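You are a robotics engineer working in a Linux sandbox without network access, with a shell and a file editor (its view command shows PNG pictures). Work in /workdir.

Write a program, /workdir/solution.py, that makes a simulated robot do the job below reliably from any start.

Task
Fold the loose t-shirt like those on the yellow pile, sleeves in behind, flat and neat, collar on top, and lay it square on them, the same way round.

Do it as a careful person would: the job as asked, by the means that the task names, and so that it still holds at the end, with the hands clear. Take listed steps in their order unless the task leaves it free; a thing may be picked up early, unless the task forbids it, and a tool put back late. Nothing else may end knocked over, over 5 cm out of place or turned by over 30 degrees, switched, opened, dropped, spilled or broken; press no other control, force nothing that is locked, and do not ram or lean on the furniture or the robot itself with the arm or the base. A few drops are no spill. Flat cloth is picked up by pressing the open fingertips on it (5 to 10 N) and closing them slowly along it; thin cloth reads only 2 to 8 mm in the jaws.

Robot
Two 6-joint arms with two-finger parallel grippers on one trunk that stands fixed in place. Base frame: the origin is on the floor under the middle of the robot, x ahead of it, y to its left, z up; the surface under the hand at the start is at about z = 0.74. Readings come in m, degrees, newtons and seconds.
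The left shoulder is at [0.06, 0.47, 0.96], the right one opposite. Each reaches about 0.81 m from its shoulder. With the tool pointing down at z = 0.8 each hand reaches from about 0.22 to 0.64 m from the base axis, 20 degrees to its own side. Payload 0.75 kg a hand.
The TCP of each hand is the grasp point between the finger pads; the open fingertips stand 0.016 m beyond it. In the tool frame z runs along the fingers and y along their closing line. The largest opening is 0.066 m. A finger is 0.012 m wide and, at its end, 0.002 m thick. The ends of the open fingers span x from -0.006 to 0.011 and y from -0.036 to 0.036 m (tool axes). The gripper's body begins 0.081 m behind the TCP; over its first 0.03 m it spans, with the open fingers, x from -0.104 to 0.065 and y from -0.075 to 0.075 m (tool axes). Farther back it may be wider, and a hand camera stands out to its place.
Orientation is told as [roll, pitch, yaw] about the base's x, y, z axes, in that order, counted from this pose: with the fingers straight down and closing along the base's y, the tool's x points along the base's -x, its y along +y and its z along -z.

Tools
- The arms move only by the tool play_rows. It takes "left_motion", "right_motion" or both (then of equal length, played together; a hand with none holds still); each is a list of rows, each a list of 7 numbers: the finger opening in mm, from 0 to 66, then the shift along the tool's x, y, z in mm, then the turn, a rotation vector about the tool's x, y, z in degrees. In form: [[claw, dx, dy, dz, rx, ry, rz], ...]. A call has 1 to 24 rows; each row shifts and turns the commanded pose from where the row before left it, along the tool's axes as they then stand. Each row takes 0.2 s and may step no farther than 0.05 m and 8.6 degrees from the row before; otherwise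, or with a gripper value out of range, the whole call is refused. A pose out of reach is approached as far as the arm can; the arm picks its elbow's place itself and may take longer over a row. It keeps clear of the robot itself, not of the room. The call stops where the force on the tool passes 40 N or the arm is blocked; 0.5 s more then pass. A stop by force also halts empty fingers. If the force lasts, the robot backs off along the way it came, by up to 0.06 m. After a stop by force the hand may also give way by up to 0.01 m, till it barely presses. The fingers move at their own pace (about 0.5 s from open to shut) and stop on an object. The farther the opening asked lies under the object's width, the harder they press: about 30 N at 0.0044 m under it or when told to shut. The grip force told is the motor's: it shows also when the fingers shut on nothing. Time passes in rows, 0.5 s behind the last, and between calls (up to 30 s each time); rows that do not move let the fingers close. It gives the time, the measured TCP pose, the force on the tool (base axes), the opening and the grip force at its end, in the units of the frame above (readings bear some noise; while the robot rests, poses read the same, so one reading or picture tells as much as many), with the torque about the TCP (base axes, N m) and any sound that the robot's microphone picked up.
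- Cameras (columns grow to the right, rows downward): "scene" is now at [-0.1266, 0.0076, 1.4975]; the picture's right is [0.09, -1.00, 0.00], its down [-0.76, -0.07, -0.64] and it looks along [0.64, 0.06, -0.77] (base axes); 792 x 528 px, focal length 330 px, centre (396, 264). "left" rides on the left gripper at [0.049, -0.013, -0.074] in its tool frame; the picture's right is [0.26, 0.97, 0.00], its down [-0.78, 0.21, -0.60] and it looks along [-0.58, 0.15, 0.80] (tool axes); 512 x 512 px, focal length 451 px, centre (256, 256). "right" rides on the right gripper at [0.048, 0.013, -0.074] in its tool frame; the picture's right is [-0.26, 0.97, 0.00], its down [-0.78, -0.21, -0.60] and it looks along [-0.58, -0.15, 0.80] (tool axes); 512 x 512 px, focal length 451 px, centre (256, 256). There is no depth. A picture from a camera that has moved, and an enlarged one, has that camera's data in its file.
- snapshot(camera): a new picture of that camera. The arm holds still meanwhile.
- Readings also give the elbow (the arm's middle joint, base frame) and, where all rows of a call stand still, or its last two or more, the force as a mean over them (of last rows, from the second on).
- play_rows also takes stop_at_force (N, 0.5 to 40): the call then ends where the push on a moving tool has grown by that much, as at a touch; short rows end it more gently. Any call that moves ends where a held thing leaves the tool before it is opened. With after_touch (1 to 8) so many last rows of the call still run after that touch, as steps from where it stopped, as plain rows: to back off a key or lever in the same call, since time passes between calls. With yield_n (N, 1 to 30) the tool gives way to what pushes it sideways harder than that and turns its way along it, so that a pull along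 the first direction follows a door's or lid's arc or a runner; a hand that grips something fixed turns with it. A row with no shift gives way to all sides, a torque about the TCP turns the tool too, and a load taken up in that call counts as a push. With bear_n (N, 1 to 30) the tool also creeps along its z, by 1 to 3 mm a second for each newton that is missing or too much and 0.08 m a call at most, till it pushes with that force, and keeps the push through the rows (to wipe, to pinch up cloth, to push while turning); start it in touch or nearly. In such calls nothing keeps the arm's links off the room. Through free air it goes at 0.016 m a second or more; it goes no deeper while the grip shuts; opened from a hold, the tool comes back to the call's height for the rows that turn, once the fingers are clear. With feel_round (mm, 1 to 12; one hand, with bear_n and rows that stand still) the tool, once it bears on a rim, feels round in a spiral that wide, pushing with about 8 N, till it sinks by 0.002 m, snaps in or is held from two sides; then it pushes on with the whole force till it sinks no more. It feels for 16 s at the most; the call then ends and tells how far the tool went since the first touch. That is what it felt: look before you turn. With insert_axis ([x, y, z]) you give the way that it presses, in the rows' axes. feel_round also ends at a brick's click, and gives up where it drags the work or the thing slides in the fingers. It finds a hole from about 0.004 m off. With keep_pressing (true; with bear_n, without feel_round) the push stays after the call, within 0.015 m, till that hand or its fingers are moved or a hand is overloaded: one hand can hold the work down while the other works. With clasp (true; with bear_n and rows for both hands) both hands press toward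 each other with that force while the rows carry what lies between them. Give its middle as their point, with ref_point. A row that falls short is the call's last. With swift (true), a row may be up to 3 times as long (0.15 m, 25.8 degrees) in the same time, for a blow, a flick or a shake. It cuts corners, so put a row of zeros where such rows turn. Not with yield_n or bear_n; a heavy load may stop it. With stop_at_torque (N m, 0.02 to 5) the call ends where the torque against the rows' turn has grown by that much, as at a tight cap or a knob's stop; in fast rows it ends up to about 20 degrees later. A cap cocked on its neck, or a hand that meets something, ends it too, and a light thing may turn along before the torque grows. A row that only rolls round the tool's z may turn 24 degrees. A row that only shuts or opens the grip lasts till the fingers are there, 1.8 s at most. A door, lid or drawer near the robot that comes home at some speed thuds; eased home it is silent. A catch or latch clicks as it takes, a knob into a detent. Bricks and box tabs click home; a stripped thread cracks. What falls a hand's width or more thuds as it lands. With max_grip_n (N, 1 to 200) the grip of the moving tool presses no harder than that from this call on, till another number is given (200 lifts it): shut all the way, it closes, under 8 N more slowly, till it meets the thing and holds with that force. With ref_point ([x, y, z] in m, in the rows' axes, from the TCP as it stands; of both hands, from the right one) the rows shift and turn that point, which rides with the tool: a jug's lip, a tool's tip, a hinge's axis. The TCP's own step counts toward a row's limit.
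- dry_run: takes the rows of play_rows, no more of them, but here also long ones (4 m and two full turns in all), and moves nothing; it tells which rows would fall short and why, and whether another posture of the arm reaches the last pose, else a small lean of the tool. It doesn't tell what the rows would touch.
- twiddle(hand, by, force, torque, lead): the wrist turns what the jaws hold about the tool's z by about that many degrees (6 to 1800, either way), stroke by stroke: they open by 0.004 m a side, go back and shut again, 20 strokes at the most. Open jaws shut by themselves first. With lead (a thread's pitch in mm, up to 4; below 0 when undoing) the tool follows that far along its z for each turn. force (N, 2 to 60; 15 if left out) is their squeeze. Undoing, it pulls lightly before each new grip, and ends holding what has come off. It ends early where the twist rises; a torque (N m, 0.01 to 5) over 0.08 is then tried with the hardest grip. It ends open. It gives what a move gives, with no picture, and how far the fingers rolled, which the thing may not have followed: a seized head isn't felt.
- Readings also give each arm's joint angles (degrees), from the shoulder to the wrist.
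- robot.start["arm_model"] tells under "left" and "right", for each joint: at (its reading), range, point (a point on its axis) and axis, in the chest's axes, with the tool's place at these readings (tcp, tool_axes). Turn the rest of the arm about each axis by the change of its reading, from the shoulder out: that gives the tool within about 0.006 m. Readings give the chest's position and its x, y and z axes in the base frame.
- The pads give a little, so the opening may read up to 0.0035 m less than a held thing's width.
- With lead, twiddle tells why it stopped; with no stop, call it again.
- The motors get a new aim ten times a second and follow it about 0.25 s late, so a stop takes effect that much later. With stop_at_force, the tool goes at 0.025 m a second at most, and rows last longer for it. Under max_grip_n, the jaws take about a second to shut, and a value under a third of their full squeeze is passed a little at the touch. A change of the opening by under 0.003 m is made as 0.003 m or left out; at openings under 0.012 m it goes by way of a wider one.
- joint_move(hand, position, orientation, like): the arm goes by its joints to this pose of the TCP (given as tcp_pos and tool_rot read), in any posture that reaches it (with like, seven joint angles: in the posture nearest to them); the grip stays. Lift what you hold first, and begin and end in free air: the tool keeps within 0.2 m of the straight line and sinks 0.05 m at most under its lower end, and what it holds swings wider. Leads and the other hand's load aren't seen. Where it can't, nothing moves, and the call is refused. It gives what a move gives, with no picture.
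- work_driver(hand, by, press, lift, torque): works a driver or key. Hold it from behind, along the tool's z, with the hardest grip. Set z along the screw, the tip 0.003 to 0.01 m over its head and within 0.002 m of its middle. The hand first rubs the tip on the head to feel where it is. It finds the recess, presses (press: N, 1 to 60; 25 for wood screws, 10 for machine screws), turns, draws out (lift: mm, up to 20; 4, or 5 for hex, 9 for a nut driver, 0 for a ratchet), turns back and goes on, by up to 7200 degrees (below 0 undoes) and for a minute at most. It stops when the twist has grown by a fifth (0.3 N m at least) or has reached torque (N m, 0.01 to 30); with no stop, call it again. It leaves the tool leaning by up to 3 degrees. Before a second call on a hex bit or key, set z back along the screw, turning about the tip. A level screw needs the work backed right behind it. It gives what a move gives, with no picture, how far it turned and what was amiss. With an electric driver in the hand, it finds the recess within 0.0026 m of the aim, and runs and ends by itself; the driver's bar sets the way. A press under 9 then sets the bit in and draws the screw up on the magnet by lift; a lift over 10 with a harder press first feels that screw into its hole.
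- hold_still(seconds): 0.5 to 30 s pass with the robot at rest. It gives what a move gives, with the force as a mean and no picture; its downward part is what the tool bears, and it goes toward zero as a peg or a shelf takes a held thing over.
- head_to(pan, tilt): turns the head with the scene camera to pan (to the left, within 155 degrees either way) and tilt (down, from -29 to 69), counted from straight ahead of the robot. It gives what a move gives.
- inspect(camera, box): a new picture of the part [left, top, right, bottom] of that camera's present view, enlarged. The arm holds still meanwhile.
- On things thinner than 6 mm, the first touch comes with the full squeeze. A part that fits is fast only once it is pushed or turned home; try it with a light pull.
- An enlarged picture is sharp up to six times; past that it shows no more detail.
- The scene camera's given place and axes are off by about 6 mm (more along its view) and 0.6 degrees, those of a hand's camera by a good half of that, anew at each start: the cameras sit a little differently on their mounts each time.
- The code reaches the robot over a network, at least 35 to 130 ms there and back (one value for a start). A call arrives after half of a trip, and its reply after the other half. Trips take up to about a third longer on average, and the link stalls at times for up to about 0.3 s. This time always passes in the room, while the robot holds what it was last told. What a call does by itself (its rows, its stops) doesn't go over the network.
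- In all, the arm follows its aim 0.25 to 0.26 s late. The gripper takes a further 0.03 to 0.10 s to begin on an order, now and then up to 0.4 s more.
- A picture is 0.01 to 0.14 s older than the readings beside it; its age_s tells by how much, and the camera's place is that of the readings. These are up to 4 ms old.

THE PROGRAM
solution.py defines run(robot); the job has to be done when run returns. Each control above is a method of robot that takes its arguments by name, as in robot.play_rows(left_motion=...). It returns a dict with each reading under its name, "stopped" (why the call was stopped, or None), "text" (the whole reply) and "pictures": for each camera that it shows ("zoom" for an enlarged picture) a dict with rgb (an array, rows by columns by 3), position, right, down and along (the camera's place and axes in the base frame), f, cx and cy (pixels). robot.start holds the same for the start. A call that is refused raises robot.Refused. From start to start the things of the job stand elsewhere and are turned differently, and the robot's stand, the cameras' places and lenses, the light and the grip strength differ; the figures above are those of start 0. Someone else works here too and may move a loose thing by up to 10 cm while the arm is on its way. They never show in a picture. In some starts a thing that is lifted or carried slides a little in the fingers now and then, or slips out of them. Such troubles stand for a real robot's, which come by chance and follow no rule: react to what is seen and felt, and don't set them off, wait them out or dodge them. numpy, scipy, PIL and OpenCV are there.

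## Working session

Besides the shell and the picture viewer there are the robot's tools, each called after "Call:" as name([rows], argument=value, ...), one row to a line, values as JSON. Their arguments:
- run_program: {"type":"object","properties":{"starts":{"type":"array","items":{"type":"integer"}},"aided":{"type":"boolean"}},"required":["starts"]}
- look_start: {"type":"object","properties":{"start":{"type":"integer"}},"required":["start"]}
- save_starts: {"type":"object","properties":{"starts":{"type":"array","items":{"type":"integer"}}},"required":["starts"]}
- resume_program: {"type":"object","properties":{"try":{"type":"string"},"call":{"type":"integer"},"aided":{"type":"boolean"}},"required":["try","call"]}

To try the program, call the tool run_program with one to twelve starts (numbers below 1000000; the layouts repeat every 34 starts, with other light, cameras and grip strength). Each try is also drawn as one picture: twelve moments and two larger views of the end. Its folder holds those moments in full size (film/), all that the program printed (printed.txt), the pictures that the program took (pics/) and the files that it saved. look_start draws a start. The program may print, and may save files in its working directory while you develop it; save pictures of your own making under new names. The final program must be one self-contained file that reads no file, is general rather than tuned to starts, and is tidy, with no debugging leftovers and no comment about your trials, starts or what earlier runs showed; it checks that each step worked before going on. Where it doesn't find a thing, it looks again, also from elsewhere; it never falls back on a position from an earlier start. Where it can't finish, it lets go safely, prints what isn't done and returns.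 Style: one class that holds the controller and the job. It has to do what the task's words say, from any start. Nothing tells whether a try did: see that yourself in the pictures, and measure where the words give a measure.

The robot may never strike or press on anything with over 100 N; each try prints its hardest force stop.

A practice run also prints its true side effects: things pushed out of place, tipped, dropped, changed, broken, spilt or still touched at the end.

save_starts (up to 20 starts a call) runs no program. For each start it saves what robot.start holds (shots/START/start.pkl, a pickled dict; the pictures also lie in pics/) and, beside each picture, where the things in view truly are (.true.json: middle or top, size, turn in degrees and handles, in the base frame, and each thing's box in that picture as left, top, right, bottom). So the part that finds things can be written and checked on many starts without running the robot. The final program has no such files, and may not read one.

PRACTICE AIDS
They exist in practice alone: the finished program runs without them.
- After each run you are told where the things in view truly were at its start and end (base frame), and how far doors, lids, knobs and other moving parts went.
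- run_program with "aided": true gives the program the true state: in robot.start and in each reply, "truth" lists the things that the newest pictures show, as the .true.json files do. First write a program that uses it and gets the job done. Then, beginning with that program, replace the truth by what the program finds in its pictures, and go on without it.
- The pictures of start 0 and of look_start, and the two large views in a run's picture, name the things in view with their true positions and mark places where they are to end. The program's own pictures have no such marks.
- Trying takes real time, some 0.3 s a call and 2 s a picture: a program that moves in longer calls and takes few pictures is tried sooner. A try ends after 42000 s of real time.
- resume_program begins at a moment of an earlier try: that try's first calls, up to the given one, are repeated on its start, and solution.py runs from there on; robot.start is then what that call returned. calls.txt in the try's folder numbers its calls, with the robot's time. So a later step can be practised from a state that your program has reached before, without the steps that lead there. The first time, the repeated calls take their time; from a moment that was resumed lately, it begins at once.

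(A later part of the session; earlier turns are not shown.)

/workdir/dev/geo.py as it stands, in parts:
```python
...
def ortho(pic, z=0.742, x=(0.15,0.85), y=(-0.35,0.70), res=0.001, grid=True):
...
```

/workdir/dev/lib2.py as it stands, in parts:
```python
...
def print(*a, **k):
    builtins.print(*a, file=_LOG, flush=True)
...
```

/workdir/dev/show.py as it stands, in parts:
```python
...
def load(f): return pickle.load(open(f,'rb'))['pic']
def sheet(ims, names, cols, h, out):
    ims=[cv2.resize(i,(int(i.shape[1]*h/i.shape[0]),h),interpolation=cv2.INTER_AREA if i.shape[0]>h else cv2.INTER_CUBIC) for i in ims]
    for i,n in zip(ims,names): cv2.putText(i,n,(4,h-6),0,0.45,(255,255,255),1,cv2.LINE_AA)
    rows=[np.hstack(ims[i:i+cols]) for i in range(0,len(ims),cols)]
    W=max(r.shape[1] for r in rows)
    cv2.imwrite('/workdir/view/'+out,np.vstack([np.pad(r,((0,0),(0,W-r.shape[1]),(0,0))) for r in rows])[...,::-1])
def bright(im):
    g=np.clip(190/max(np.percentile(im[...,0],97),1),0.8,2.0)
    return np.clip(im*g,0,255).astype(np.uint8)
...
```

Call:
run_program(starts=[0,1,2,3,4,5,6,7,8,9,10,11], aided=true)

```text
start 0: the program ran to its end; ended at 66 s after 64 calls; force stops 1, the hardest at 47 N; side effects: none; picture: runs/006_start0/film.png
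truly, at the start (base frame, m): loose t-shirt middle [0.479, 0.049, 0.742], its own corners (two of the hem, then the upper outer ends) [[0.263, -0.138, 0.742], [0.234, 0.194, 0.742], [0.572, 0.31, 0.743], [0.616, -0.193, 0.743]], the middle of its top edge [0.681, 0.066, 0.742], 100% lying open; folded t-shirt middle [0.484, 0.467, 0.792], turned -77.0 degrees; folded t-shirt middle [0.49, 0.464, 0.771], turned -76.0 degrees
truly, at the end (base frame, m): loose t-shirt middle [0.479, 0.049, 0.742], its own corners (two of the hem, then the upper outer ends) [[0.263, -0.138, 0.742], [0.234, 0.194, 0.742], [0.572, 0.31, 0.743], [0.616, -0.193, 0.743]], the middle of its top edge [0.681, 0.066, 0.742], 100% lying open; folded t-shirt middle [0.467, 0.466, 0.792], turned -76.0 degrees; watch strap box middle [0.328, -0.442, 0.748], turned -86.0 degrees; folded t-shirt middle [0.475, 0.463, 0.771], turned -75.0 degrees; earphone box middle [0.428, -0.442, 0.748], turned -95.0 degrees; folded t-shirt middle [0.479, 0.472, 0.75], turned -77.0 degrees; kraft mailer left inner wall middle [0.343, -0.587, 0.741], turned to 0.0 degrees (shut 90.0, open 0.0); kraft mailer left wall top middle [0.343, -0.618, 0.741], turned to 0.0 degrees (shut 90.0, open 0.0)
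truly, parts that move: kraft mailer left inner wall turns from 90 (shut) to 0 (open) degrees: 0 at the start, 0 to 0 on the way, 0 at the end; kraft mailer left wall top turns from 90 (shut) to 0 (open) degrees: 0 at the start, 0 to 0 on the way, 0 at the end; kraft mailer left back ear turns from 90 (shut) to 0 (open) degrees: 0 at the start, 0 to 0 on the way, 0 at the end; kraft mailer left outer wall turns from 90 (shut) to 0 (open) degrees: -0 at the start, -0 to -0 on the way, -0 at the end; kraft mailer left lid wing turns from 90 (shut) to 0 (open) degrees: 0 at the start, 0 to 0 on the way, 0 at the end; kraft mailer left front ear turns from 90 (shut) to 0 (open) degrees: -0 at the start, -0 to -0 on the way, -0 at the end

start 1: the program ran to its end; ended at 68 s after 64 calls; force stops 1, the hardest at 46 N; side effects: none; picture: runs/006_start1/film.png
truly, at the start (base frame, m): loose t-shirt middle [0.479, 0.049, 0.742], its own corners (two of the hem, then the upper outer ends) [[0.263, -0.138, 0.742], [0.234, 0.194, 0.742], [0.572, 0.31, 0.743], [0.616, -0.193, 0.743]], the middle of its top edge [0.681, 0.066, 0.742], 100% lying open; folded t-shirt middle [0.481, 0.433, 0.792], turned -86.0 degrees; folded t-shirt middle [0.487, 0.43, 0.771], turned -85.0 degrees; watch strap box middle [0.328, -0.442, 0.748], turned -86.0 degrees; earphone box middle [0.428, -0.442, 0.748], turned -95.0 degrees; folded t-shirt middle [0.493, 0.434, 0.75], turned -88.0 degrees
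truly, at the end (base frame, m): loose t-shirt middle [0.479, 0.049, 0.742], its own corners (two of the hem, then the upper outer ends) [[0.263, -0.138, 0.742], [0.234, 0.194, 0.742], [0.572, 0.31, 0.743], [0.616, -0.193, 0.743]], the middle of its top edge [0.681, 0.066, 0.742], 100% lying open; watch strap box middle [0.328, -0.442, 0.748], turned -86.0 degrees; folded t-shirt middle [0.467, 0.432, 0.792], turned -88.0 degrees; folded t-shirt middle [0.473, 0.427, 0.771], turned -87.0 degrees; earphone box middle [0.428, -0.442, 0.748], turned -95.0 degrees; folded t-shirt middle [0.478, 0.432, 0.75], turned -89.0 degrees; kraft mailer left inner wall middle [0.343, -0.587, 0.741], turned to 0.0 degrees (shut 90.0, open 0.0)
truly, parts that move: kraft mailer left inner wall turns from 90 (shut) to 0 (open) degrees: 0 at the start, 0 to 0 on the way, 0 at the end; kraft mailer left wall top turns from 90 (shut) to 0 (open) degrees: 0 at the start, 0 to 0 on the way, 0 at the end; kraft mailer left back ear turns from 90 (shut) to 0 (open) degrees: 0 at the start, 0 to 0 on the way, 0 at the end; kraft mailer left lid wing turns from 90 (shut) to 0 (open) degrees: 0 at the start, 0 to 0 on the way, 0 at the end

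start 2: the program ran to its end; ended at 62 s after 59 calls; force stops 1, the hardest at 45 N; side effects: none; picture: runs/006_start2/film.png
truly, at the start (base frame, m): loose t-shirt middle [0.479, 0.049, 0.742], its own corners (two of the hem, then the upper outer ends) [[0.263, -0.138, 0.742], [0.234, 0.194, 0.742], [0.572, 0.31, 0.743], [0.616, -0.193, 0.743]], the middle of its top edge [0.681, 0.066, 0.742], 100% lying open; folded t-shirt middle [0.478, 0.44, 0.792], turned -89.0 degrees; folded t-shirt middle [0.485, 0.434, 0.771], turned -88.0 degrees; watch strap box middle [0.328, -0.442, 0.748], turned -86.0 degrees; earphone box middle [0.428, -0.442, 0.748], turned -95.0 degrees; folded t-shirt middle [0.487, 0.438, 0.75], turned -91.0 degrees
truly, at the end (base frame, m): loose t-shirt middle [0.479, 0.049, 0.742], its own corners (two of the hem, then the upper outer ends) [[0.263, -0.138, 0.742], [0.234, 0.194, 0.742], [0.572, 0.31, 0.743], [0.616, -0.193, 0.743]], the middle of its top edge [0.681, 0.066, 0.742], 100% lying open; watch strap box middle [0.328, -0.442, 0.748], turned -86.0 degrees; earphone box middle [0.428, -0.442, 0.748], turned -95.0 degrees; folded t-shirt middle [0.53, 0.445, 0.792], turned -87.0 degrees; folded t-shirt middle [0.536, 0.44, 0.771], turned -86.0 degrees; folded t-shirt middle [0.533, 0.444, 0.75], turned -88.0 degrees; kraft mailer left inner wall middle [0.343, -0.587, 0.741], turned to 0.0 degrees (shut 90.0, open 0.0); kraft mailer left wall top middle [0.343, -0.618, 0.741], turned to 0.0 degrees (shut 90.0, open 0.0)
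truly, parts that move: kraft mailer left inner wall turns from 90 (shut) to 0 (open) degrees: 0 at the start, 0 to 0 on the way, 0 at the end; kraft mailer left wall top turns from 90 (shut) to 0 (open) degrees: 0 at the start, 0 to 0 on the way, 0 at the end; kraft mailer left back ear turns from 90 (shut) to 0 (open) degrees: 0 at the start, 0 to 0 on the way, 0 at the end; kraft mailer left outer wall turns from 90 (shut) to 0 (open) degrees: -0 at the start, -0 to -0 on the way, -0 at the end; kraft mailer left lid wing turns from 90 (shut) to 0 (open) degrees: 0 at the start, 0 to 0 on the way, 0 at the end; kraft mailer left front ear turns from 90 (shut) to 0 (open) degrees: -0 at the start, -0 to -0 on the way, -0 at the end

start 3: the program ran to its end; ended at 59 s after 59 calls; force stops 1, the hardest at 46 N; side effects: kid pile was pushed out of place; picture: runs/006_start3/film.png
truly, at the start (base frame, m): loose t-shirt middle [0.479, 0.049, 0.742], its own corners (two of the hem, then the upper outer ends) [[0.263, -0.138, 0.742], [0.234, 0.194, 0.742], [0.572, 0.31, 0.743], [0.616, -0.193, 0.743]], the middle of its top edge [0.681, 0.066, 0.742], 100% lying open; folded t-shirt middle [0.472, 0.479, 0.792], turned -103.0 degrees; folded t-shirt middle [0.473, 0.466, 0.771], turned -102.0 degrees
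truly, at the end (base frame, m): loose t-shirt middle [0.479, 0.049, 0.742], its own corners (two of the hem, then the upper outer ends) [[0.263, -0.138, 0.742], [0.234, 0.194, 0.742], [0.572, 0.31, 0.743], [0.616, -0.193, 0.743]], the middle of its top edge [0.681, 0.066, 0.742], 100% lying open; folded t-shirt middle [0.394, 0.489, 0.792], turned -100.0 degrees; folded t-shirt middle [0.402, 0.474, 0.771], turned -100.0 degrees; watch strap box middle [0.328, -0.442, 0.748], turned -86.0 degrees; folded t-shirt middle [0.408, 0.481, 0.75], turned -102.0 degrees; earphone box middle [0.428, -0.442, 0.748], turned -95.0 degrees; kraft mailer left inner wall middle [0.343, -0.587, 0.741], turned to 0.0 degrees (shut 90.0, open 0.0); kraft mailer left wall top middle [0.343, -0.618, 0.741], turned to 0.0 degrees (shut 90.0, open 0.0)
truly, parts that move: kraft mailer left inner wall turns from 90 (shut) to 0 (open) degrees: 0 at the start, 0 to 0 on the way, 0 at the end; kraft mailer left wall top turns from 90 (shut) to 0 (open) degrees: 0 at the start, 0 to 0 on the way, 0 at the end; kraft mailer left back ear turns from 90 (shut) to 0 (open) degrees: 0 at the start, 0 to 0 on the way, 0 at the end; kraft mailer left outer wall turns from 90 (shut) to 0 (open) degrees: -0 at the start, -0 to -0 on the way, -0 at the end; kraft mailer left lid wing turns from 90 (shut) to 0 (open) degrees: 0 at the start, 0 to 0 on the way, 0 at the end; kraft mailer left front ear turns from 90 (shut) to 0 (open) degrees: -0 at the start, -0 to -0 on the way, -0 at the end

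start 4: the program ran to its end; ended at 30 s after 25 calls; force stops 0; side effects: kid pile was pushed out of place; picture: runs/006_start4/film.png
truly, at the start (base frame, m): loose t-shirt middle [0.479, 0.049, 0.742], its own corners (two of the hem, then the upper outer ends) [[0.263, -0.138, 0.742], [0.234, 0.194, 0.742], [0.572, 0.31, 0.743], [0.616, -0.193, 0.743]], the middle of its top edge [0.681, 0.066, 0.742], 100% lying open; folded t-shirt middle [0.431, 0.459, 0.792], turned -110.0 degrees; folded t-shirt middle [0.431, 0.45, 0.771], turned -108.0 degrees; folded t-shirt middle [0.438, 0.456, 0.75], turned -111.0 degrees
truly, at the end (base frame, m): loose t-shirt middle [0.474, 0.321, 0.763], its own corners (two of the hem, then the upper outer ends) [[0.346, 0.096, 0.742], [0.233, 0.409, 0.742], [0.517, 0.564, 0.804], [0.633, 0.144, 0.742]], the middle of its top edge [0.54, 0.382, 0.742], 74% lying open; folded t-shirt middle [0.446, 0.518, 0.792], turned -100.0 degrees; watch strap box middle [0.328, -0.442, 0.748], turned -86.0 degrees; folded t-shirt middle [0.449, 0.499, 0.771], turned -108.0 degrees; earphone box middle [0.428, -0.442, 0.748], turned -95.0 degrees; folded t-shirt middle [0.456, 0.505, 0.75], turned -111.0 degrees; kraft mailer left inner wall middle [0.343, -0.587, 0.741], turned to 0.0 degrees (shut 90.0, open 0.0); kraft mailer left wall top middle [0.343, -0.618, 0.741], turned to 0.0 degrees (shut 90.0, open 0.0)
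truly, parts that move: kraft mailer left inner wall turns from 90 (shut) to 0 (open) degrees: 0 at the start, 0 to 0 on the way, 0 at the end; kraft mailer left wall top turns from 90 (shut) to 0 (open) degrees: 0 at the start, 0 to 0 on the way, 0 at the end

start 5: the program ran to its end; ended at 31 s after 25 calls; force stops 0; side effects: none; picture: runs/006_start5/film.png
truly, at the start (base frame, m): loose t-shirt middle [0.479, 0.049, 0.742], its own corners (two of the hem, then the upper outer ends) [[0.263, -0.138, 0.742], [0.234, 0.194, 0.742], [0.572, 0.31, 0.743], [0.616, -0.193, 0.743]], the middle of its top edge [0.681, 0.066, 0.742], 100% lying open; watch strap box middle [0.328, -0.442, 0.748], turned -86.0 degrees; folded t-shirt middle [0.441, 0.445, 0.792], turned -90.0 degrees; earphone box middle [0.428, -0.442, 0.748], turned -95.0 degrees; folded t-shirt middle [0.448, 0.439, 0.771], turned -89.0 degrees
truly, at the end (base frame, m): loose t-shirt middle [0.475, 0.298, 0.764], its own corners (two of the hem, then the upper outer ends) [[0.327, 0.068, 0.742], [0.245, 0.386, 0.743], [0.481, 0.543, 0.801], [0.671, 0.122, 0.742]], the middle of its top edge [0.626, 0.384, 0.742], 88% lying open; folded t-shirt middle [0.441, 0.445, 0.792], turned -90.0 degrees; folded t-shirt middle [0.448, 0.439, 0.771], turned -89.0 degrees; watch strap box middle [0.328, -0.442, 0.748], turned -86.0 degrees; folded t-shirt middle [0.451, 0.443, 0.75], turned -91.0 degrees; earphone box middle [0.428, -0.442, 0.748], turned -95.0 degrees; kraft mailer left inner wall middle [0.343, -0.587, 0.741], turned to 0.0 degrees (shut 90.0, open 0.0)
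truly, parts that move: kraft mailer left inner wall turns from 90 (shut) to 0 (open) degrees: 0 at the start, 0 to 0 on the way, 0 at the end

start 6: the program ran to its end; ended at 44 s after 43 calls; force stops 0; side effects: none; picture: runs/006_start6/film.png
truly, at the start (base frame, m): loose t-shirt middle [0.479, 0.049, 0.742], its own corners (two of the hem, then the upper outer ends) [[0.263, -0.138, 0.742], [0.234, 0.194, 0.742], [0.572, 0.31, 0.743], [0.616, -0.193, 0.743]], the middle of its top edge [0.681, 0.066, 0.742], 100% lying open; folded t-shirt middle [0.506, 0.451, 0.792], turned -89.0 degrees; folded t-shirt middle [0.513, 0.446, 0.771], turned -88.0 degrees; folded t-shirt middle [0.516, 0.45, 0.75], turned -90.0 degrees; watch strap box middle [0.328, -0.442, 0.748], turned -86.0 degrees; earphone box middle [0.428, -0.442, 0.748], turned -95.0 degrees
truly, at the end (base frame, m): loose t-shirt middle [0.466, 0.045, 0.743], its own corners (two of the hem, then the upper outer ends) [[0.271, -0.136, 0.742], [0.234, 0.18, 0.747], [0.536, 0.294, 0.742], [0.598, -0.19, 0.741]], the middle of its top edge [0.664, 0.068, 0.742], 100% lying open; watch strap box middle [0.328, -0.442, 0.748], turned -86.0 degrees; folded t-shirt middle [0.506, 0.451, 0.792], turned -89.0 degrees; earphone box middle [0.428, -0.442, 0.748], turned -95.0 degrees; folded t-shirt middle [0.513, 0.446, 0.771], turned -88.0 degrees; folded t-shirt middle [0.516, 0.45, 0.75], turned -90.0 degrees; kraft mailer left inner wall middle [0.343, -0.587, 0.741], turned to 0.0 degrees (shut 90.0, open 0.0); kraft mailer left wall top middle [0.343, -0.618, 0.741], turned to 0.0 degrees (shut 90.0, open 0.0)
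truly, parts that move: kraft mailer left inner wall turns from 90 (shut) to 0 (open) degrees: 0 at the start, 0 to 0 on the way, 0 at the end; kraft mailer left wall top turns from 90 (shut) to 0 (open) degrees: 0 at the start, 0 to 0 on the way, 0 at the end

start 7: the program ran to its end; ended at 55 s after 43 calls; force stops 0; side effects: none; picture: runs/006_start7/film.png
truly, at the start (base frame, m): loose t-shirt middle [0.479, 0.049, 0.742], its own corners (two of the hem, then the upper outer ends) [[0.263, -0.137, 0.742], [0.234, 0.194, 0.742], [0.572, 0.31, 0.743], [0.616, -0.193, 0.743]], the middle of its top edge [0.681, 0.066, 0.742], 100% lying open; folded t-shirt middle [0.507, 0.448, 0.792], turned -90.0 degrees; folded t-shirt middle [0.513, 0.441, 0.771], turned -89.0 degrees; folded t-shirt middle [0.516, 0.445, 0.75], turned -92.0 degrees; earphone box middle [0.428, -0.442, 0.748], turned -95.0 degrees; watch strap box middle [0.328, -0.442, 0.748], turned -86.0 degrees
truly, at the end (base frame, m): loose t-shirt middle [0.458, 0.048, 0.743], its own corners (two of the hem, then the upper outer ends) [[0.252, -0.125, 0.742], [0.232, 0.193, 0.742], [0.544, 0.291, 0.747], [0.577, -0.195, 0.741]], the middle of its top edge [0.655, 0.06, 0.742], 100% lying open; watch strap box middle [0.328, -0.442, 0.748], turned -86.0 degrees; folded t-shirt middle [0.507, 0.448, 0.792], turned -90.0 degrees; earphone box middle [0.428, -0.442, 0.748], turned -95.0 degrees; folded t-shirt middle [0.513, 0.441, 0.771], turned -89.0 degrees; folded t-shirt middle [0.516, 0.445, 0.75], turned -92.0 degrees; kraft mailer left inner wall middle [0.343, -0.587, 0.741], turned to 0.0 degrees (shut 90.0, open 0.0); kraft mailer left wall top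 middle [0.343, -0.618, 0.741], turned to 0.0 degrees (shut 90.0, open 0.0)
truly, parts that move: kraft mailer left inner wall turns from 90 (shut) to 0 (open) degrees: 0 at the start, 0 to 0 on the way, 0 at the end; kraft mailer left wall top turns from 90 (shut) to 0 (open) degrees: 0 at the start, 0 to 0 on the way, 0 at the end

start 8: the program ran to its end; ended at 43 s after 43 calls; force stops 1, the hardest at 57 N; side effects: none; picture: runs/006_start8/film.png
truly, at the start (base frame, m): loose t-shirt middle [0.479, 0.049, 0.742], its own corners (two of the hem, then the upper outer ends) [[0.263, -0.137, 0.742], [0.234, 0.194, 0.742], [0.572, 0.31, 0.743], [0.616, -0.193, 0.743]], the middle of its top edge [0.681, 0.066, 0.742], 100% lying open; folded t-shirt middle [0.478, 0.449, 0.792], turned -75.0 degrees; folded t-shirt middle [0.484, 0.445, 0.771], turned -74.0 degrees; folded t-shirt middle [0.488, 0.455, 0.75], turned -77.0 degrees; earphone box middle [0.428, -0.442, 0.748], turned -95.0 degrees; watch strap box middle [0.328, -0.442, 0.748], turned -86.0 degrees
truly, at the end (base frame, m): loose t-shirt middle [0.469, 0.05, 0.742], its own corners (two of the hem, then the upper outer ends) [[0.266, -0.136, 0.742], [0.235, 0.186, 0.748], [0.552, 0.303, 0.746], [0.599, -0.187, 0.741]], the middle of its top edge [0.669, 0.071, 0.742], 100% lying open; watch strap box middle [0.328, -0.442, 0.748], turned -86.0 degrees; folded t-shirt middle [0.478, 0.449, 0.792], turned -75.0 degrees; folded t-shirt middle [0.484, 0.445, 0.771], turned -74.0 degrees; earphone box middle [0.428, -0.442, 0.748], turned -95.0 degrees; folded t-shirt middle [0.488, 0.455, 0.75], turned -77.0 degrees; kraft mailer left inner wall middle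 [0.343, -0.587, 0.741], turned to 0.0 degrees (shut 90.0, open 0.0); kraft mailer left wall top middle [0.343, -0.618, 0.741], turned to 0.0 degrees (shut 90.0, open 0.0)
truly, parts that move: kraft mailer left inner wall turns from 90 (shut) to 0 (open) degrees: 0 at the start, 0 to 0 on the way, 0 at the end; kraft mailer left wall top turns from 90 (shut) to 0 (open) degrees: 0 at the start, 0 to 0 on the way, 0 at the end

start 9: the program ran to its end; ended at 49 s after 43 calls; force stops 0; side effects: none; picture: runs/006_start9/film.png
truly, at the start (base frame, m): loose t-shirt middle [0.479, 0.049, 0.742], its own corners (two of the hem, then the upper outer ends) [[0.263, -0.138, 0.742], [0.234, 0.194, 0.742], [0.572, 0.31, 0.743], [0.616, -0.193, 0.743]], the middle of its top edge [0.681, 0.066, 0.742], 100% lying open; folded t-shirt middle [0.433, 0.446, 0.792], turned -80.0 degrees; folded t-shirt middle [0.44, 0.445, 0.771], turned -79.0 degrees; folded t-shirt middle [0.444, 0.452, 0.75], turned -81.0 degrees
truly, at the end (base frame, m): loose t-shirt middle [0.452, 0.044, 0.743], its own corners (two of the hem, then the upper outer ends) [[0.247, -0.129, 0.751], [0.235, 0.189, 0.745], [0.54, 0.294, 0.745], [0.58, -0.196, 0.741]], the middle of its top edge [0.648, 0.06, 0.742], 99% lying open; folded t-shirt middle [0.433, 0.446, 0.792], turned -80.0 degrees; folded t-shirt middle [0.44, 0.445, 0.771], turned -79.0 degrees; watch strap box middle [0.328, -0.442, 0.748], turned -86.0 degrees; folded t-shirt middle [0.444, 0.452, 0.75], turned -81.0 degrees; earphone box middle [0.428, -0.442, 0.748], turned -95.0 degrees; kraft mailer left inner wall middle [0.343, -0.587, 0.741], turned to 0.0 degrees (shut 90.0, open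 0.0); kraft mailer left wall top middle [0.343, -0.618, 0.741], turned to 0.0 degrees (shut 90.0, open 0.0)
truly, parts that move: kraft mailer left inner wall turns from 90 (shut) to 0 (open) degrees: 0 at the start, 0 to 0 on the way, 0 at the end; kraft mailer left wall top turns from 90 (shut) to 0 (open) degrees: 0 at the start, 0 to 0 on the way, 0 at the end

start 10: the program ran to its end; ended at 40 s after 43 calls; force stops 2, the hardest at 49 N; side effects: none; picture: runs/006_start10/film.png
truly, at the start (base frame, m): loose t-shirt middle [0.479, 0.049, 0.742], its own corners (two of the hem, then the upper outer ends) [[0.263, -0.138, 0.742], [0.234, 0.194, 0.742], [0.572, 0.31, 0.743], [0.616, -0.193, 0.743]], the middle of its top edge [0.681, 0.066, 0.742], 100% lying open; folded t-shirt middle [0.405, 0.447, 0.792], turned -65.0 degrees; folded t-shirt middle [0.411, 0.438, 0.771], turned -64.0 degrees; folded t-shirt middle [0.413, 0.447, 0.75], turned -67.0 degrees; watch strap box middle [0.328, -0.442, 0.748], turned -86.0 degrees
truly, at the end (base frame, m): loose t-shirt middle [0.476, 0.072, 0.742], its own corners (two of the hem, then the upper outer ends) [[0.263, -0.114, 0.742], [0.248, 0.211, 0.742], [0.552, 0.322, 0.746], [0.615, -0.167, 0.742]], the middle of its top edge [0.675, 0.094, 0.742], 100% lying open; folded t-shirt middle [0.405, 0.447, 0.792], turned -65.0 degrees; folded t-shirt middle [0.411, 0.438, 0.771], turned -64.0 degrees; folded t-shirt middle [0.413, 0.447, 0.75], turned -67.0 degrees; watch strap box middle [0.328, -0.442, 0.748], turned -86.0 degrees; earphone box middle [0.428, -0.442, 0.748], turned -95.0 degrees; kraft mailer left inner wall middle [0.343, -0.587, 0.741], turned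 to 0.0 degrees (shut 90.0, open 0.0); kraft mailer left wall top middle [0.343, -0.618, 0.741], turned to 0.0 degrees (shut 90.0, open 0.0)
truly, parts that move: kraft mailer left inner wall turns from 90 (shut) to 0 (open) degrees: 0 at the start, 0 to 0 on the way, 0 at the end; kraft mailer left wall top turns from 90 (shut) to 0 (open) degrees: 0 at the start, 0 to 0 on the way, 0 at the end

start 11: the program ran to its end; ended at 45 s after 43 calls; force stops 0; side effects: none; picture: runs/006_start11/film.png
truly, at the start (base frame, m): loose t-shirt middle [0.479, 0.049, 0.742], its own corners (two of the hem, then the upper outer ends) [[0.263, -0.137, 0.742], [0.234, 0.194, 0.742], [0.572, 0.31, 0.743], [0.616, -0.193, 0.743]], the middle of its top edge [0.681, 0.066, 0.742], 100% lying open; watch strap box middle [0.328, -0.442, 0.748], turned -86.0 degrees; earphone box middle [0.428, -0.442, 0.748], turned -95.0 degrees
truly, at the end (base frame, m): loose t-shirt middle [0.471, 0.039, 0.743], its own corners (two of the hem, then the upper outer ends) [[0.275, -0.126, 0.748], [0.237, 0.173, 0.742], [0.553, 0.289, 0.741], [0.601, -0.198, 0.741]], the middle of its top edge [0.671, 0.059, 0.742], 100% lying open; folded t-shirt middle [0.466, 0.507, 0.792], turned -90.0 degrees; watch strap box middle [0.328, -0.442, 0.748], turned -86.0 degrees; folded t-shirt middle [0.472, 0.501, 0.771], turned -89.0 degrees; earphone box middle [0.428, -0.442, 0.748], turned -95.0 degrees; folded t-shirt middle [0.475, 0.505, 0.75], turned -91.0 degrees; kraft mailer left inner wall middle [0.343, -0.587, 0.741], turned to 0.0 degrees (shut 90.0, open 0.0); kraft mailer left wall top middle [0.343, -0.618, 0.741], turned to 0.0 degrees (shut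 90.0, open 0.0)
truly, parts that move: kraft mailer left inner wall turns from 90 (shut) to 0 (open) degrees: 0 at the start, 0 to 0 on the way, 0 at the end; kraft mailer left wall top turns from 90 (shut) to 0 (open) degrees: 0 at the start, 0 to 0 on the way, 0 at the end
```

```bash
cd /workdir/runs; grep -h '^RES\|^start' 006_start{6,7,8,9,10,11}/log.txt; for s in 0 1 2 3 4 5; do grep -h -A1 '^\[press\]\|^\[drag\]\|^\[push\]\|^\[down\]' 006_start$s/log.txt | grep '^   l' | cut -c1-130; grep PILE 006_start$s/log.txt; done
```

```text
start 6
RES l slv a=34 w=30 bias=0 press=10 shift=1 e=(2,-0) Fz=6.6 gap=0.0/0.0
RES r hem a=34 w=30 bias=0 press=10 shift=1 e=(4,-3) Fz=9.2 gap=0.0/0.0
RES l hem a=34 w=30 bias=0 press=10 shift=1 e=(-0,3) Fz=13.6 gap=3.1/3.1
RES r cuff a=34 w=30 bias=0 press=10 shift=1 e=(-1,5) Fz=6.5 gap=2.2/2.0
RES l edge a=34 w=30 bias=0 press=10 shift=1 e=(1,14) Fz=7.8 gap=3.1/3.1
RES r edge a=34 w=30 bias=0 press=10 shift=1 e=(2,12) Fz=7.0 gap=3.5/3.5
start 7
RES l slv a=34 w=30 bias=0 press=10 shift=0 e=(-8,15) Fz=9.6 gap=1.8/1.8
RES r hem a=34 w=30 bias=0 press=10 shift=0 e=(1,-6) Fz=9.4 gap=0.0/0.0
RES l hem a=34 w=30 bias=0 press=10 shift=0 e=(-1,3) Fz=11.5 gap=3.4/3.4
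RES r cuff a=34 w=30 bias=0 press=10 shift=0 e=(-2,-8) Fz=5.7 gap=3.1/3.1
RES l edge a=34 w=30 bias=0 press=10 shift=0 e=(-3,15) Fz=9.1 gap=3.4/3.4
RES r edge a=34 w=30 bias=0 press=10 shift=0 e=(0,-1) Fz=8.5 gap=2.3/2.3
start 8
RES l slv a=30 w=38 bias=4 press=10 shift=1 e=(-2,-4) Fz=2.0 gap=9.1/2.5
RES r hem a=30 w=38 bias=4 press=10 shift=1 e=(-1,-2) Fz=4.6 gap=7.2/0.0
RES l hem a=30 w=38 bias=4 press=10 shift=1 e=(-8,6) Fz=18.2 gap=2.1/2.1
RES r cuff a=30 w=38 bias=4 press=10 shift=1 e=(-5,4) Fz=9.7 gap=2.5/2.3
RES l edge a=30 w=38 bias=4 press=10 shift=1 e=(-8,7) Fz=10.6 gap=2.1/2.1
RES r edge a=30 w=38 bias=4 press=10 shift=1 e=(-5,-2) Fz=12.2 gap=4.0/1.3
start 9
RES l slv a=30 w=38 bias=0 press=10 shift=0 e=(3,-7) Fz=9.1 gap=3.0/2.7
RES r hem a=30 w=38 bias=0 press=10 shift=0 e=(2,-2) Fz=11.2 gap=2.7/2.4
RES l hem a=30 w=38 bias=0 press=10 shift=0 e=(-2,-1) Fz=13.6 gap=1.9/1.9
RES r cuff a=30 w=38 bias=0 press=10 shift=0 e=(-5,4) Fz=8.5 gap=2.2/2.2
RES l edge a=30 w=38 bias=0 press=10 shift=0 e=(0,-11) Fz=9.4 gap=2.7/2.4
RES r edge a=30 w=38 bias=0 press=10 shift=0 e=(2,-10) Fz=8.5 gap=8.1/3.5
start 10
RES l slv a=26 w=36 bias=6 press=12 shift=1 e=(-0,-2) Fz=6.6 gap=21.1/2.8
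RES r hem a=26 w=36 bias=6 press=12 shift=1 e=(1,-3) Fz=11.2 gap=24.5/0.0
RES l hem a=26 w=36 bias=6 press=12 shift=1 e=(4,2) Fz=20.9 gap=8.5/3.6
RES r cuff a=26 w=36 bias=6 press=12 shift=1 e=(1,7) Fz=13.8 gap=0.0/0.0
RES l edge a=26 w=36 bias=6 press=12 shift=1 e=(-6,-12) Fz=1.8 gap=17.4/2.7
RES r edge a=26 w=36 bias=6 press=12 shift=1 e=(-1,7) Fz=6.0 gap=17.9/0.0
start 11
RES l slv a=42 w=38 bias=0 press=10 shift=1 e=(2,-4) Fz=7.8 gap=0.0/0.0
RES r hem a=42 w=38 bias=0 press=10 shift=1 e=(2,-0) Fz=11.0 gap=2.1/2.1
RES l hem a=42 w=38 bias=0 press=10 shift=1 e=(-2,2) Fz=11.0 gap=2.7/2.7
RES r cuff a=42 w=38 bias=0 press=10 shift=1 e=(1,4) Fz=4.7 gap=3.9/3.9
RES l edge a=42 w=38 bias=0 press=10 shift=1 e=(-2,8) Fz=7.7 gap=2.7/2.7
RES r edge a=42 w=38 bias=0 press=10 shift=1 e=(0,-3) Fz=9.6 gap=3.3/3.0
   l p=[0.495  0.4451 0.8147] err=[ 2.5 -2.4  7.7] rerr=[-0.6 -0.7  0.1] F=[1.6, 0.2, 4.9] gap=0.0592 g=0.1
   l p=[0.5406 0.4432 0.8127] err=[-1.9 -4.3  5.7] rerr=[-0.6 -0.3  0.2] F=[-9.7, 0.3, 7.0] gap=0.0592 g=0.1
   l p=[0.5435 0.4567 0.8151] err=[ 2.3 -2.1  8.1] rerr=[-0.9 -0.4 -0. ] F=[0.8, 0.8, 6.1] gap=0.0592 g=0.1
   l p=[0.4886 0.4573 0.8114] err=[ 7.4 -1.5  4.4] rerr=[-0.6 -1.1 -0.4] F=[10.3, 0.0, 9.1] gap=0.0592 g=0.2
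PILE p0 [([0.484, 0.467, 0.792], -77.0), ([0.49, 0.464, 0.771], -76.0), ([0.494, 0.473, 0.75], -78.0)]
PILE drag [([0.527, 0.465, 0.792], -77.0), ([0.534, 0.463, 0.771], -76.0), ([0.538, 0.471, 0.75], -78.0)]
PILE drag [([0.467, 0.466, 0.792], -76.0), ([0.475, 0.463, 0.771], -75.0), ([0.479, 0.472, 0.75], -77.0)]
   l p=[0.4917 0.4116 0.811 ] err=[ 5.3 -1.4 16. ] rerr=[-1.1 -1.2 -0.1] F=[-7.4, 1.7, 27.0] gap=0.0599 g=0.0
   l p=[0.5372 0.408  0.8113] err=[ 0.8 -5.  16.3] rerr=[-1.1 -1.4  0.2] F=[-12.3, 0.2, 18.6] gap=0.0599 g=0.0
   l p=[0.5402 0.4137 0.8113] err=[ 3.9 -2.8 16.3] rerr=[-1.1 -1.1 -0.3] F=[-4.5, 1.3, 20.4] gap=0.0599 g=0.1
   l p=[0.4908 0.4144 0.811 ] err=[14.5 -2.1 16. ] rerr=[-1.1 -3.  -0.8] F=[9.6, 0.0, 14.1] gap=0.0599 g=0.1
PILE p0 [([0.481, 0.433, 0.792], -86.0), ([0.487, 0.43, 0.771], -85.0), ([0.493, 0.434, 0.75], -88.0)]
PILE drag [([0.525, 0.43, 0.792], -87.0), ([0.531, 0.427, 0.771], -86.0), ([0.537, 0.431, 0.75], -88.0)]
PILE drag [([0.467, 0.432, 0.792], -88.0), ([0.473, 0.427, 0.771], -87.0), ([0.478, 0.432, 0.75], -89.0)]
   l p=[0.3423 0.434  0.7749] err=[ 4.6 -3.6  5.4] rerr=[-0.9 -0.7  0.3] F=[1.5, 0.6, 1.9] gap=0.059 g=0.1
   l p=[0.4102 0.434  0.7708] err=[-2.5 -4.9  1.3] rerr=[-0.9 -0.1 -0.1] F=[-6.2, 0.8, 3.3] gap=0.059 g=0.1
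PILE p0 [([0.478, 0.44, 0.792], -89.0), ([0.485, 0.434, 0.771], -88.0), ([0.487, 0.438, 0.75], -91.0)]
PILE push [([0.53, 0.445, 0.792], -87.0), ([0.536, 0.44, 0.771], -86.0), ([0.533, 0.444, 0.75], -88.0)]
   l p=[0.6083 0.424  0.7745] err=[ 0.5 -3.1  5.5] rerr=[-0.9 -0.3 -0.1] F=[1.9, 0.4, 1.4] gap=0.06 g=0.1
   l p=[0.5219 0.4393 0.756 ] err=[ -3.1  -6.9 -13. ] rerr=[-0.7  1.4 -0.4] F=[5.7, -0.9, -2.1] gap=0.06 g=0.0
PILE p0 [([0.472, 0.479, 0.792], -103.0), ([0.473, 0.466, 0.771], -102.0), ([0.48, 0.472, 0.75], -105.0)]
PILE push [([0.394, 0.489, 0.792], -100.0), ([0.402, 0.474, 0.771], -100.0), ([0.408, 0.481, 0.75], -102.0)]
   l p=[0.4409 0.4155 0.8186] err=[ 3.4 -2.8  5.6] rerr=[-0.6 -0.8 -0.1] F=[0.6, 1.0, 6.4] gap=0.0601 g=0.0
   l p=[0.4592 0.4656 0.8176] err=[ 1.2 -9.1  4.6] rerr=[-0.9 -0.8 -0.4] F=[-6.0, -4.1, 8.5] gap=0.0603 g=0.6
PILE p0 [([0.431, 0.459, 0.792], -110.0), ([0.431, 0.45, 0.771], -108.0), ([0.438, 0.456, 0.75], -111.0)]
PILE on [([0.428, 0.468, 0.792], -101.0), ([0.431, 0.45, 0.771], -108.0), ([0.438, 0.456, 0.75], -111.0)]
PILE slid [([0.446, 0.518, 0.792], -100.0), ([0.449, 0.499, 0.771], -108.0), ([0.456, 0.505, 0.75], -111.0)]
   l p=[0.4659 0.4047 0.8189] err=[ 4.9 -4.3 11.9] rerr=[-1.  -0.7 -0.3] F=[-3.1, 1.3, 20.4] gap=0.0593 g=2.6
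   l p=[0.4698 0.4495 0.8195] err=[  8.8 -19.5  12.5] rerr=[-2.  -1.5  0.6] F=[3.9, -9.5, 20.4] gap=0.0585 g=0.7
PILE p0 [([0.441, 0.445, 0.792], -90.0), ([0.448, 0.439, 0.771], -89.0), ([0.451, 0.443, 0.75], -91.0)]
PILE on [([0.441, 0.445, 0.792], -90.0), ([0.448, 0.439, 0.771], -89.0), ([0.451, 0.443, 0.75], -91.0)]
PILE slid [([0.441, 0.445, 0.792], -90.0), ([0.448, 0.439, 0.771], -89.0), ([0.451, 0.443, 0.75], -91.0)]
```

```bash
cd /workdir/runs; for s in 0 1 2 3; do grep '^TILT' 006_start$s/log.txt | python3 -c "
import sys,re
L=[re.search(r'read=(\S+) z=(\S+) Fz=(\S+) T=(\S+)',l).groups() for l in sys.stdin]
for i in range(0,len(L),13): print(' '.join(f'{float(a):.0f}:{float(b)-740:.1f}/{float(c):.0f}/{float(d):.1f}' for a,b,c,d in L[i:i+13]))
"; done; grep -h "NOTE\|stop=[^N]" 006_start*/log.txt | cut -c1-200
```

```text
-1:1.0/15/0.5 2:1.6/14/-0.5 5:3.3/17/-0.6 8:5.3/19/-0.7 6:3.8/25/-0.6 3:1.8/23/-0.6 -0:0.9/22/0.9 -3:2.2/23/1.0 -7:4.3/27/1.1 -10:6.2/28/1.1 -7:4.9/17/0.5 -5:3.1/14/0.4 -2:1.4/10/0.2
-0:1.1/14/-0.5 2:2.6/23/-0.9 6:4.1/26/-1.1 9:5.7/28/-1.2 6:4.6/18/-0.5 4:3.0/13/-0.3 0:1.8/8/-0.1 -2:1.0/8/0.4 -5:3.3/11/0.5 -8:5.2/16/0.6 -6:3.6/21/0.6 -4:1.7/19/0.5 -1:1.1/17/-0.8
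-1:1.5/19/0.8 1:1.0/11/-0.4 4:2.9/14/-0.5 7:5.0/19/-0.6 5:3.7/26/-0.6 2:1.6/21/-0.6 -1:1.4/21/0.9 -4:3.3/27/1.1 -7:4.8/33/1.3 -9:6.2/0/-0.0 -7:5.3/28/0.9 -4:3.3/23/0.7 -1:1.8/20/0.5
-1:0.5/15/0.6 1:0.9/11/-0.5 4:2.8/12/-0.5 7:4.8/14/-0.5 6:3.1/21/-0.5 2:1.5/18/-0.5 -0:0.2/16/0.7 -4:2.2/19/0.8 -7:4.0/23/0.9 -10:5.9/24/0.9 -7:4.7/13/0.4 -4:3.1/9/0.3 -1:1.1/5/0.1
-0:0.1/11/-0.4 3:1.8/20/-0.8 6:3.7/22/-1.0 9:5.3/27/-1.1 6:3.8/17/-0.5 3:2.4/12/-0.3 0:0.8/7/-0.1 -2:1.6/8/0.3 -5:3.5/13/0.5 -8:4.8/16/0.5 -6:3.8/20/0.5 -3:2.0/16/0.4 -0:0.0/15/0.4
-1:1.0/14/0.6 2:1.3/13/-0.5 5:3.2/18/-0.6 8:5.0/22/-0.7 5:3.4/24/-0.6 2:1.5/22/-0.6 -1:0.7/18/0.8 -4:2.6/22/0.9 -7:4.3/32/1.4 -9:6.1/3/0.1 -7:4.4/27/0.9 -4:2.4/21/0.6 -1:0.7/17/0.4
-1:0.4/12/0.4 2:-0.7/7/0.1 5:1.2/11/-0.5 8:3.3/14/-0.5 6:1.8/19/-0.5 3:-0.2/15/-0.4 -0:0.3/18/0.8 -3:1.5/21/0.9 -6:3.5/23/1.0 -10:4.8/27/1.1 -8:3.9/17/0.5 -4:2.4/12/0.3 -1:0.8/9/0.2
0:-0.3/12/0.2 3:0.3/17/-0.8 6:2.4/20/-0.9 9:4.4/25/-1.0 7:3.2/12/-0.4 4:1.1/10/-0.2 1:-0.6/4/0.2 -2:1.3/10/0.4 -5:2.8/14/0.5 -8:4.3/17/0.6 -6:3.2/20/0.5 -3:1.6/18/0.4 -0:0.2/16/0.4
-1:0.1/13/0.6 2:-0.9/7/-0.4 5:1.1/12/-0.5 7:3.3/17/-0.6 5:1.6/20/-0.5 2:-0.6/16/-0.4 -0:0.1/21/0.9 -4:1.6/25/1.1 -7:3.4/29/1.2 -9:4.9/-0/-0.1 -7:3.7/24/0.8 -4:2.0/21/0.6 -1:0.6/15/0.4
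-1:0.9/14/0.5 2:1.4/12/-0.4 5:3.1/14/-0.5 8:4.9/17/-0.6 6:3.5/23/-0.5 3:1.7/22/-0.5 -0:0.6/18/0.9 -4:2.3/22/1.0 -7:4.3/24/1.0 -10:6.1/27/1.1 -8:5.1/17/0.5 -4:3.2/13/0.3 -2:1.6/8/0.2
-0:0.6/14/-0.6 2:1.9/22/-0.9 6:3.5/22/-0.9 9:5.6/27/-1.1 6:4.3/15/-0.4 4:2.9/14/-0.3 0:1.1/9/-0.2 -2:1.7/10/0.4 -5:3.3/12/0.5 -8:5.5/17/0.6 -7:4.1/21/0.5 -3:1.9/19/0.5 -0:0.5/18/-0.8
-1:1.5/18/0.8 1:1.3/9/-0.4 4:3.2/15/-0.6 7:4.7/20/-0.6 5:3.2/24/-0.5 2:1.7/19/-0.5 -1:1.1/19/0.8 -4:3.0/25/1.1 -7:4.6/35/1.6 -10:6.3/3/0.1 -8:5.0/26/0.7 -4:3.3/20/0.5 -1:1.2/14/0.3
   NOTE ['stopped in row 1 (right hand): the force on the tool passed its limit at 47 N (the readings are from after the stop); the commanded pose is now the measured one']
   NOTE ['stopped in row 1 (right hand): the force on the tool passed its limit at 46 N (the readings are from after the stop); the commanded pose is now the measured one']
   NOTE ['stopped in row 3 (right hand): the force on the tool passed its limit at 46 N (the readings are from after the stop); the commanded pose is now the measured one']
[pinched] t=9.6 real=77 stop=stopped in row 3 (right hand): the force on the tool passed its limit at 46 N (the readings are from after the stop); the commanded pose is now the measured one
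   NOTE ['stopped in row 4 (left hand): the force on the tool passed its limit at 49 N (the readings are from after the stop); the commanded pose is now the measured one']
[pinched] t=34.5 real=363 stop=stopped in row 4 (left hand): the force on the tool passed its limit at 49 N (the readings are from after the stop); the commanded pose is now the measured one
   NOTE ['stopped in row 1 (right hand): the force on the tool passed its limit at 45 N (the readings are from after the stop); the commanded pose is now the measured one']
   NOTE ['stopped in row 1 (right hand): the force on the tool passed its limit at 46 N (the readings are from after the stop); the commanded pose is now the measured one']
   NOTE ['stopped in row 6 (right hand): the force on the tool passed its limit at 57 N (the readings are from after the stop); the commanded pose is now the measured one']
[pinched] t=9.9 real=87 stop=stopped in row 6 (right hand): the force on the tool passed its limit at 57 N (the readings are from after the stop); the commanded pose is now the measured one
```

```bash
cd /workdir/dev; python3 - <<'E'
import glob,os
from show import *
ims=[];names=[]
for s in (4,5):
    for f in sorted(glob.glob(f'/workdir/runs/006_start{s}/v*.pkl')):
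        n=os.path.basename(f)[4:-4]; p=load(f)
        if n in('on','slid') and p['f']>400: ims.append(bright(ortho(p,z=0.78,x=(0.2,0.75),y=(0.05,0.62)))); names.append(f'{s}:{n}')
        if n in('press_left','drag_left'): ims.append(bright(p['rgb'])); names.append(f'{s}:{n}')
fs=sorted(glob.glob('/workdir/runs/006_start9/v*lifted*.pkl'))
for f in fs[:4]: ims.append(bright(load(f)['rgb'][60:420,70:430])); names.append('9:'+os.path.basename(f)[4:-4])
sheet(ims,names,4,330,'a.png')
E
```

```text
(no output)
```

View /workdir/view/a.png

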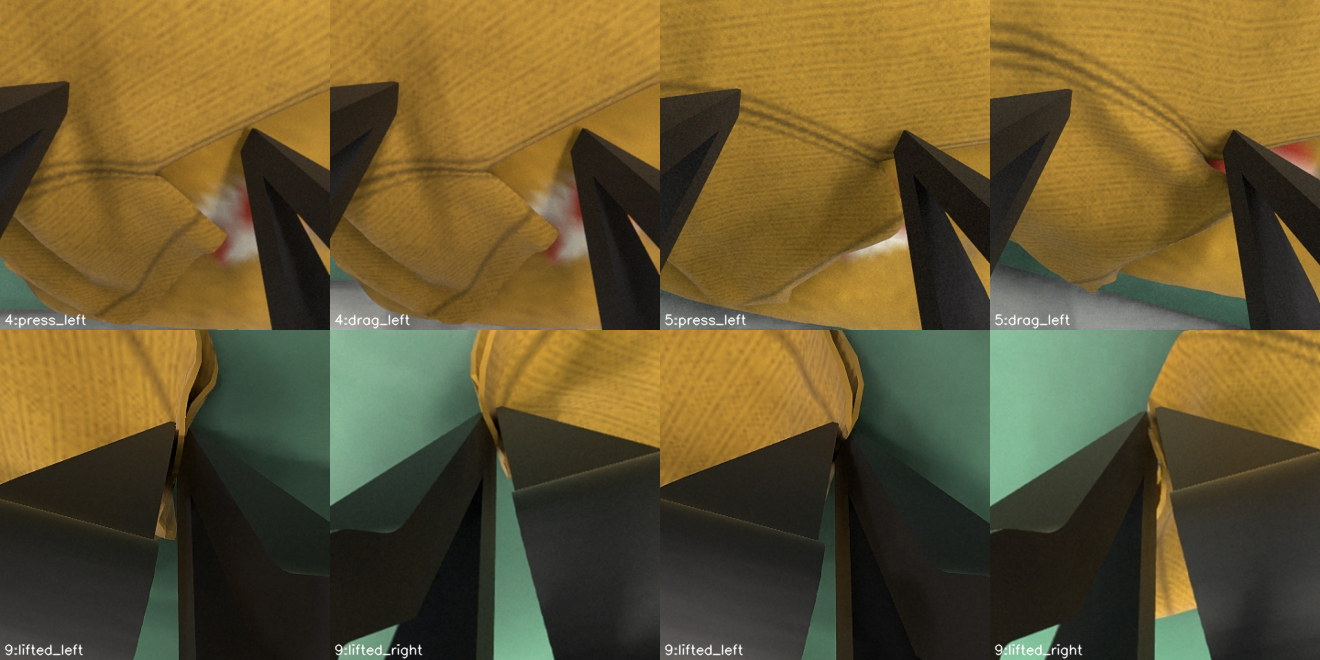

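```bash
cd /workdir/dev; python3 - <<'E'
import glob,os
from show import *
ims=[];names=[]
for s,n,x in ((3,'v11_held',0),(3,'v12_side',(0.38,0.66)),(2,'v21_held',0),(2,'v22_side',(0.21,0.49)),(6,'v12_side',(0.35,0.63)),(1,'v11_side',(0.35,0.63))):
    p=load(f'/workdir/runs/005_start{s}/{n}.pkl')
    ims.append(bright(ortho(p,z=0.748,x=x,y=(-0.23,0.3)) if x else p['rgb'])); names.append(f'{s}:{n}')
print([i.shape for i in ims], p['f'])
sheet(ims,names,2,380,'a.png')
E
```

```text
[(528, 792, 3), (280, 530, 3), (528, 792, 3), (280, 530, 3), (280, 530, 3), (280, 530, 3)] 750.4
```

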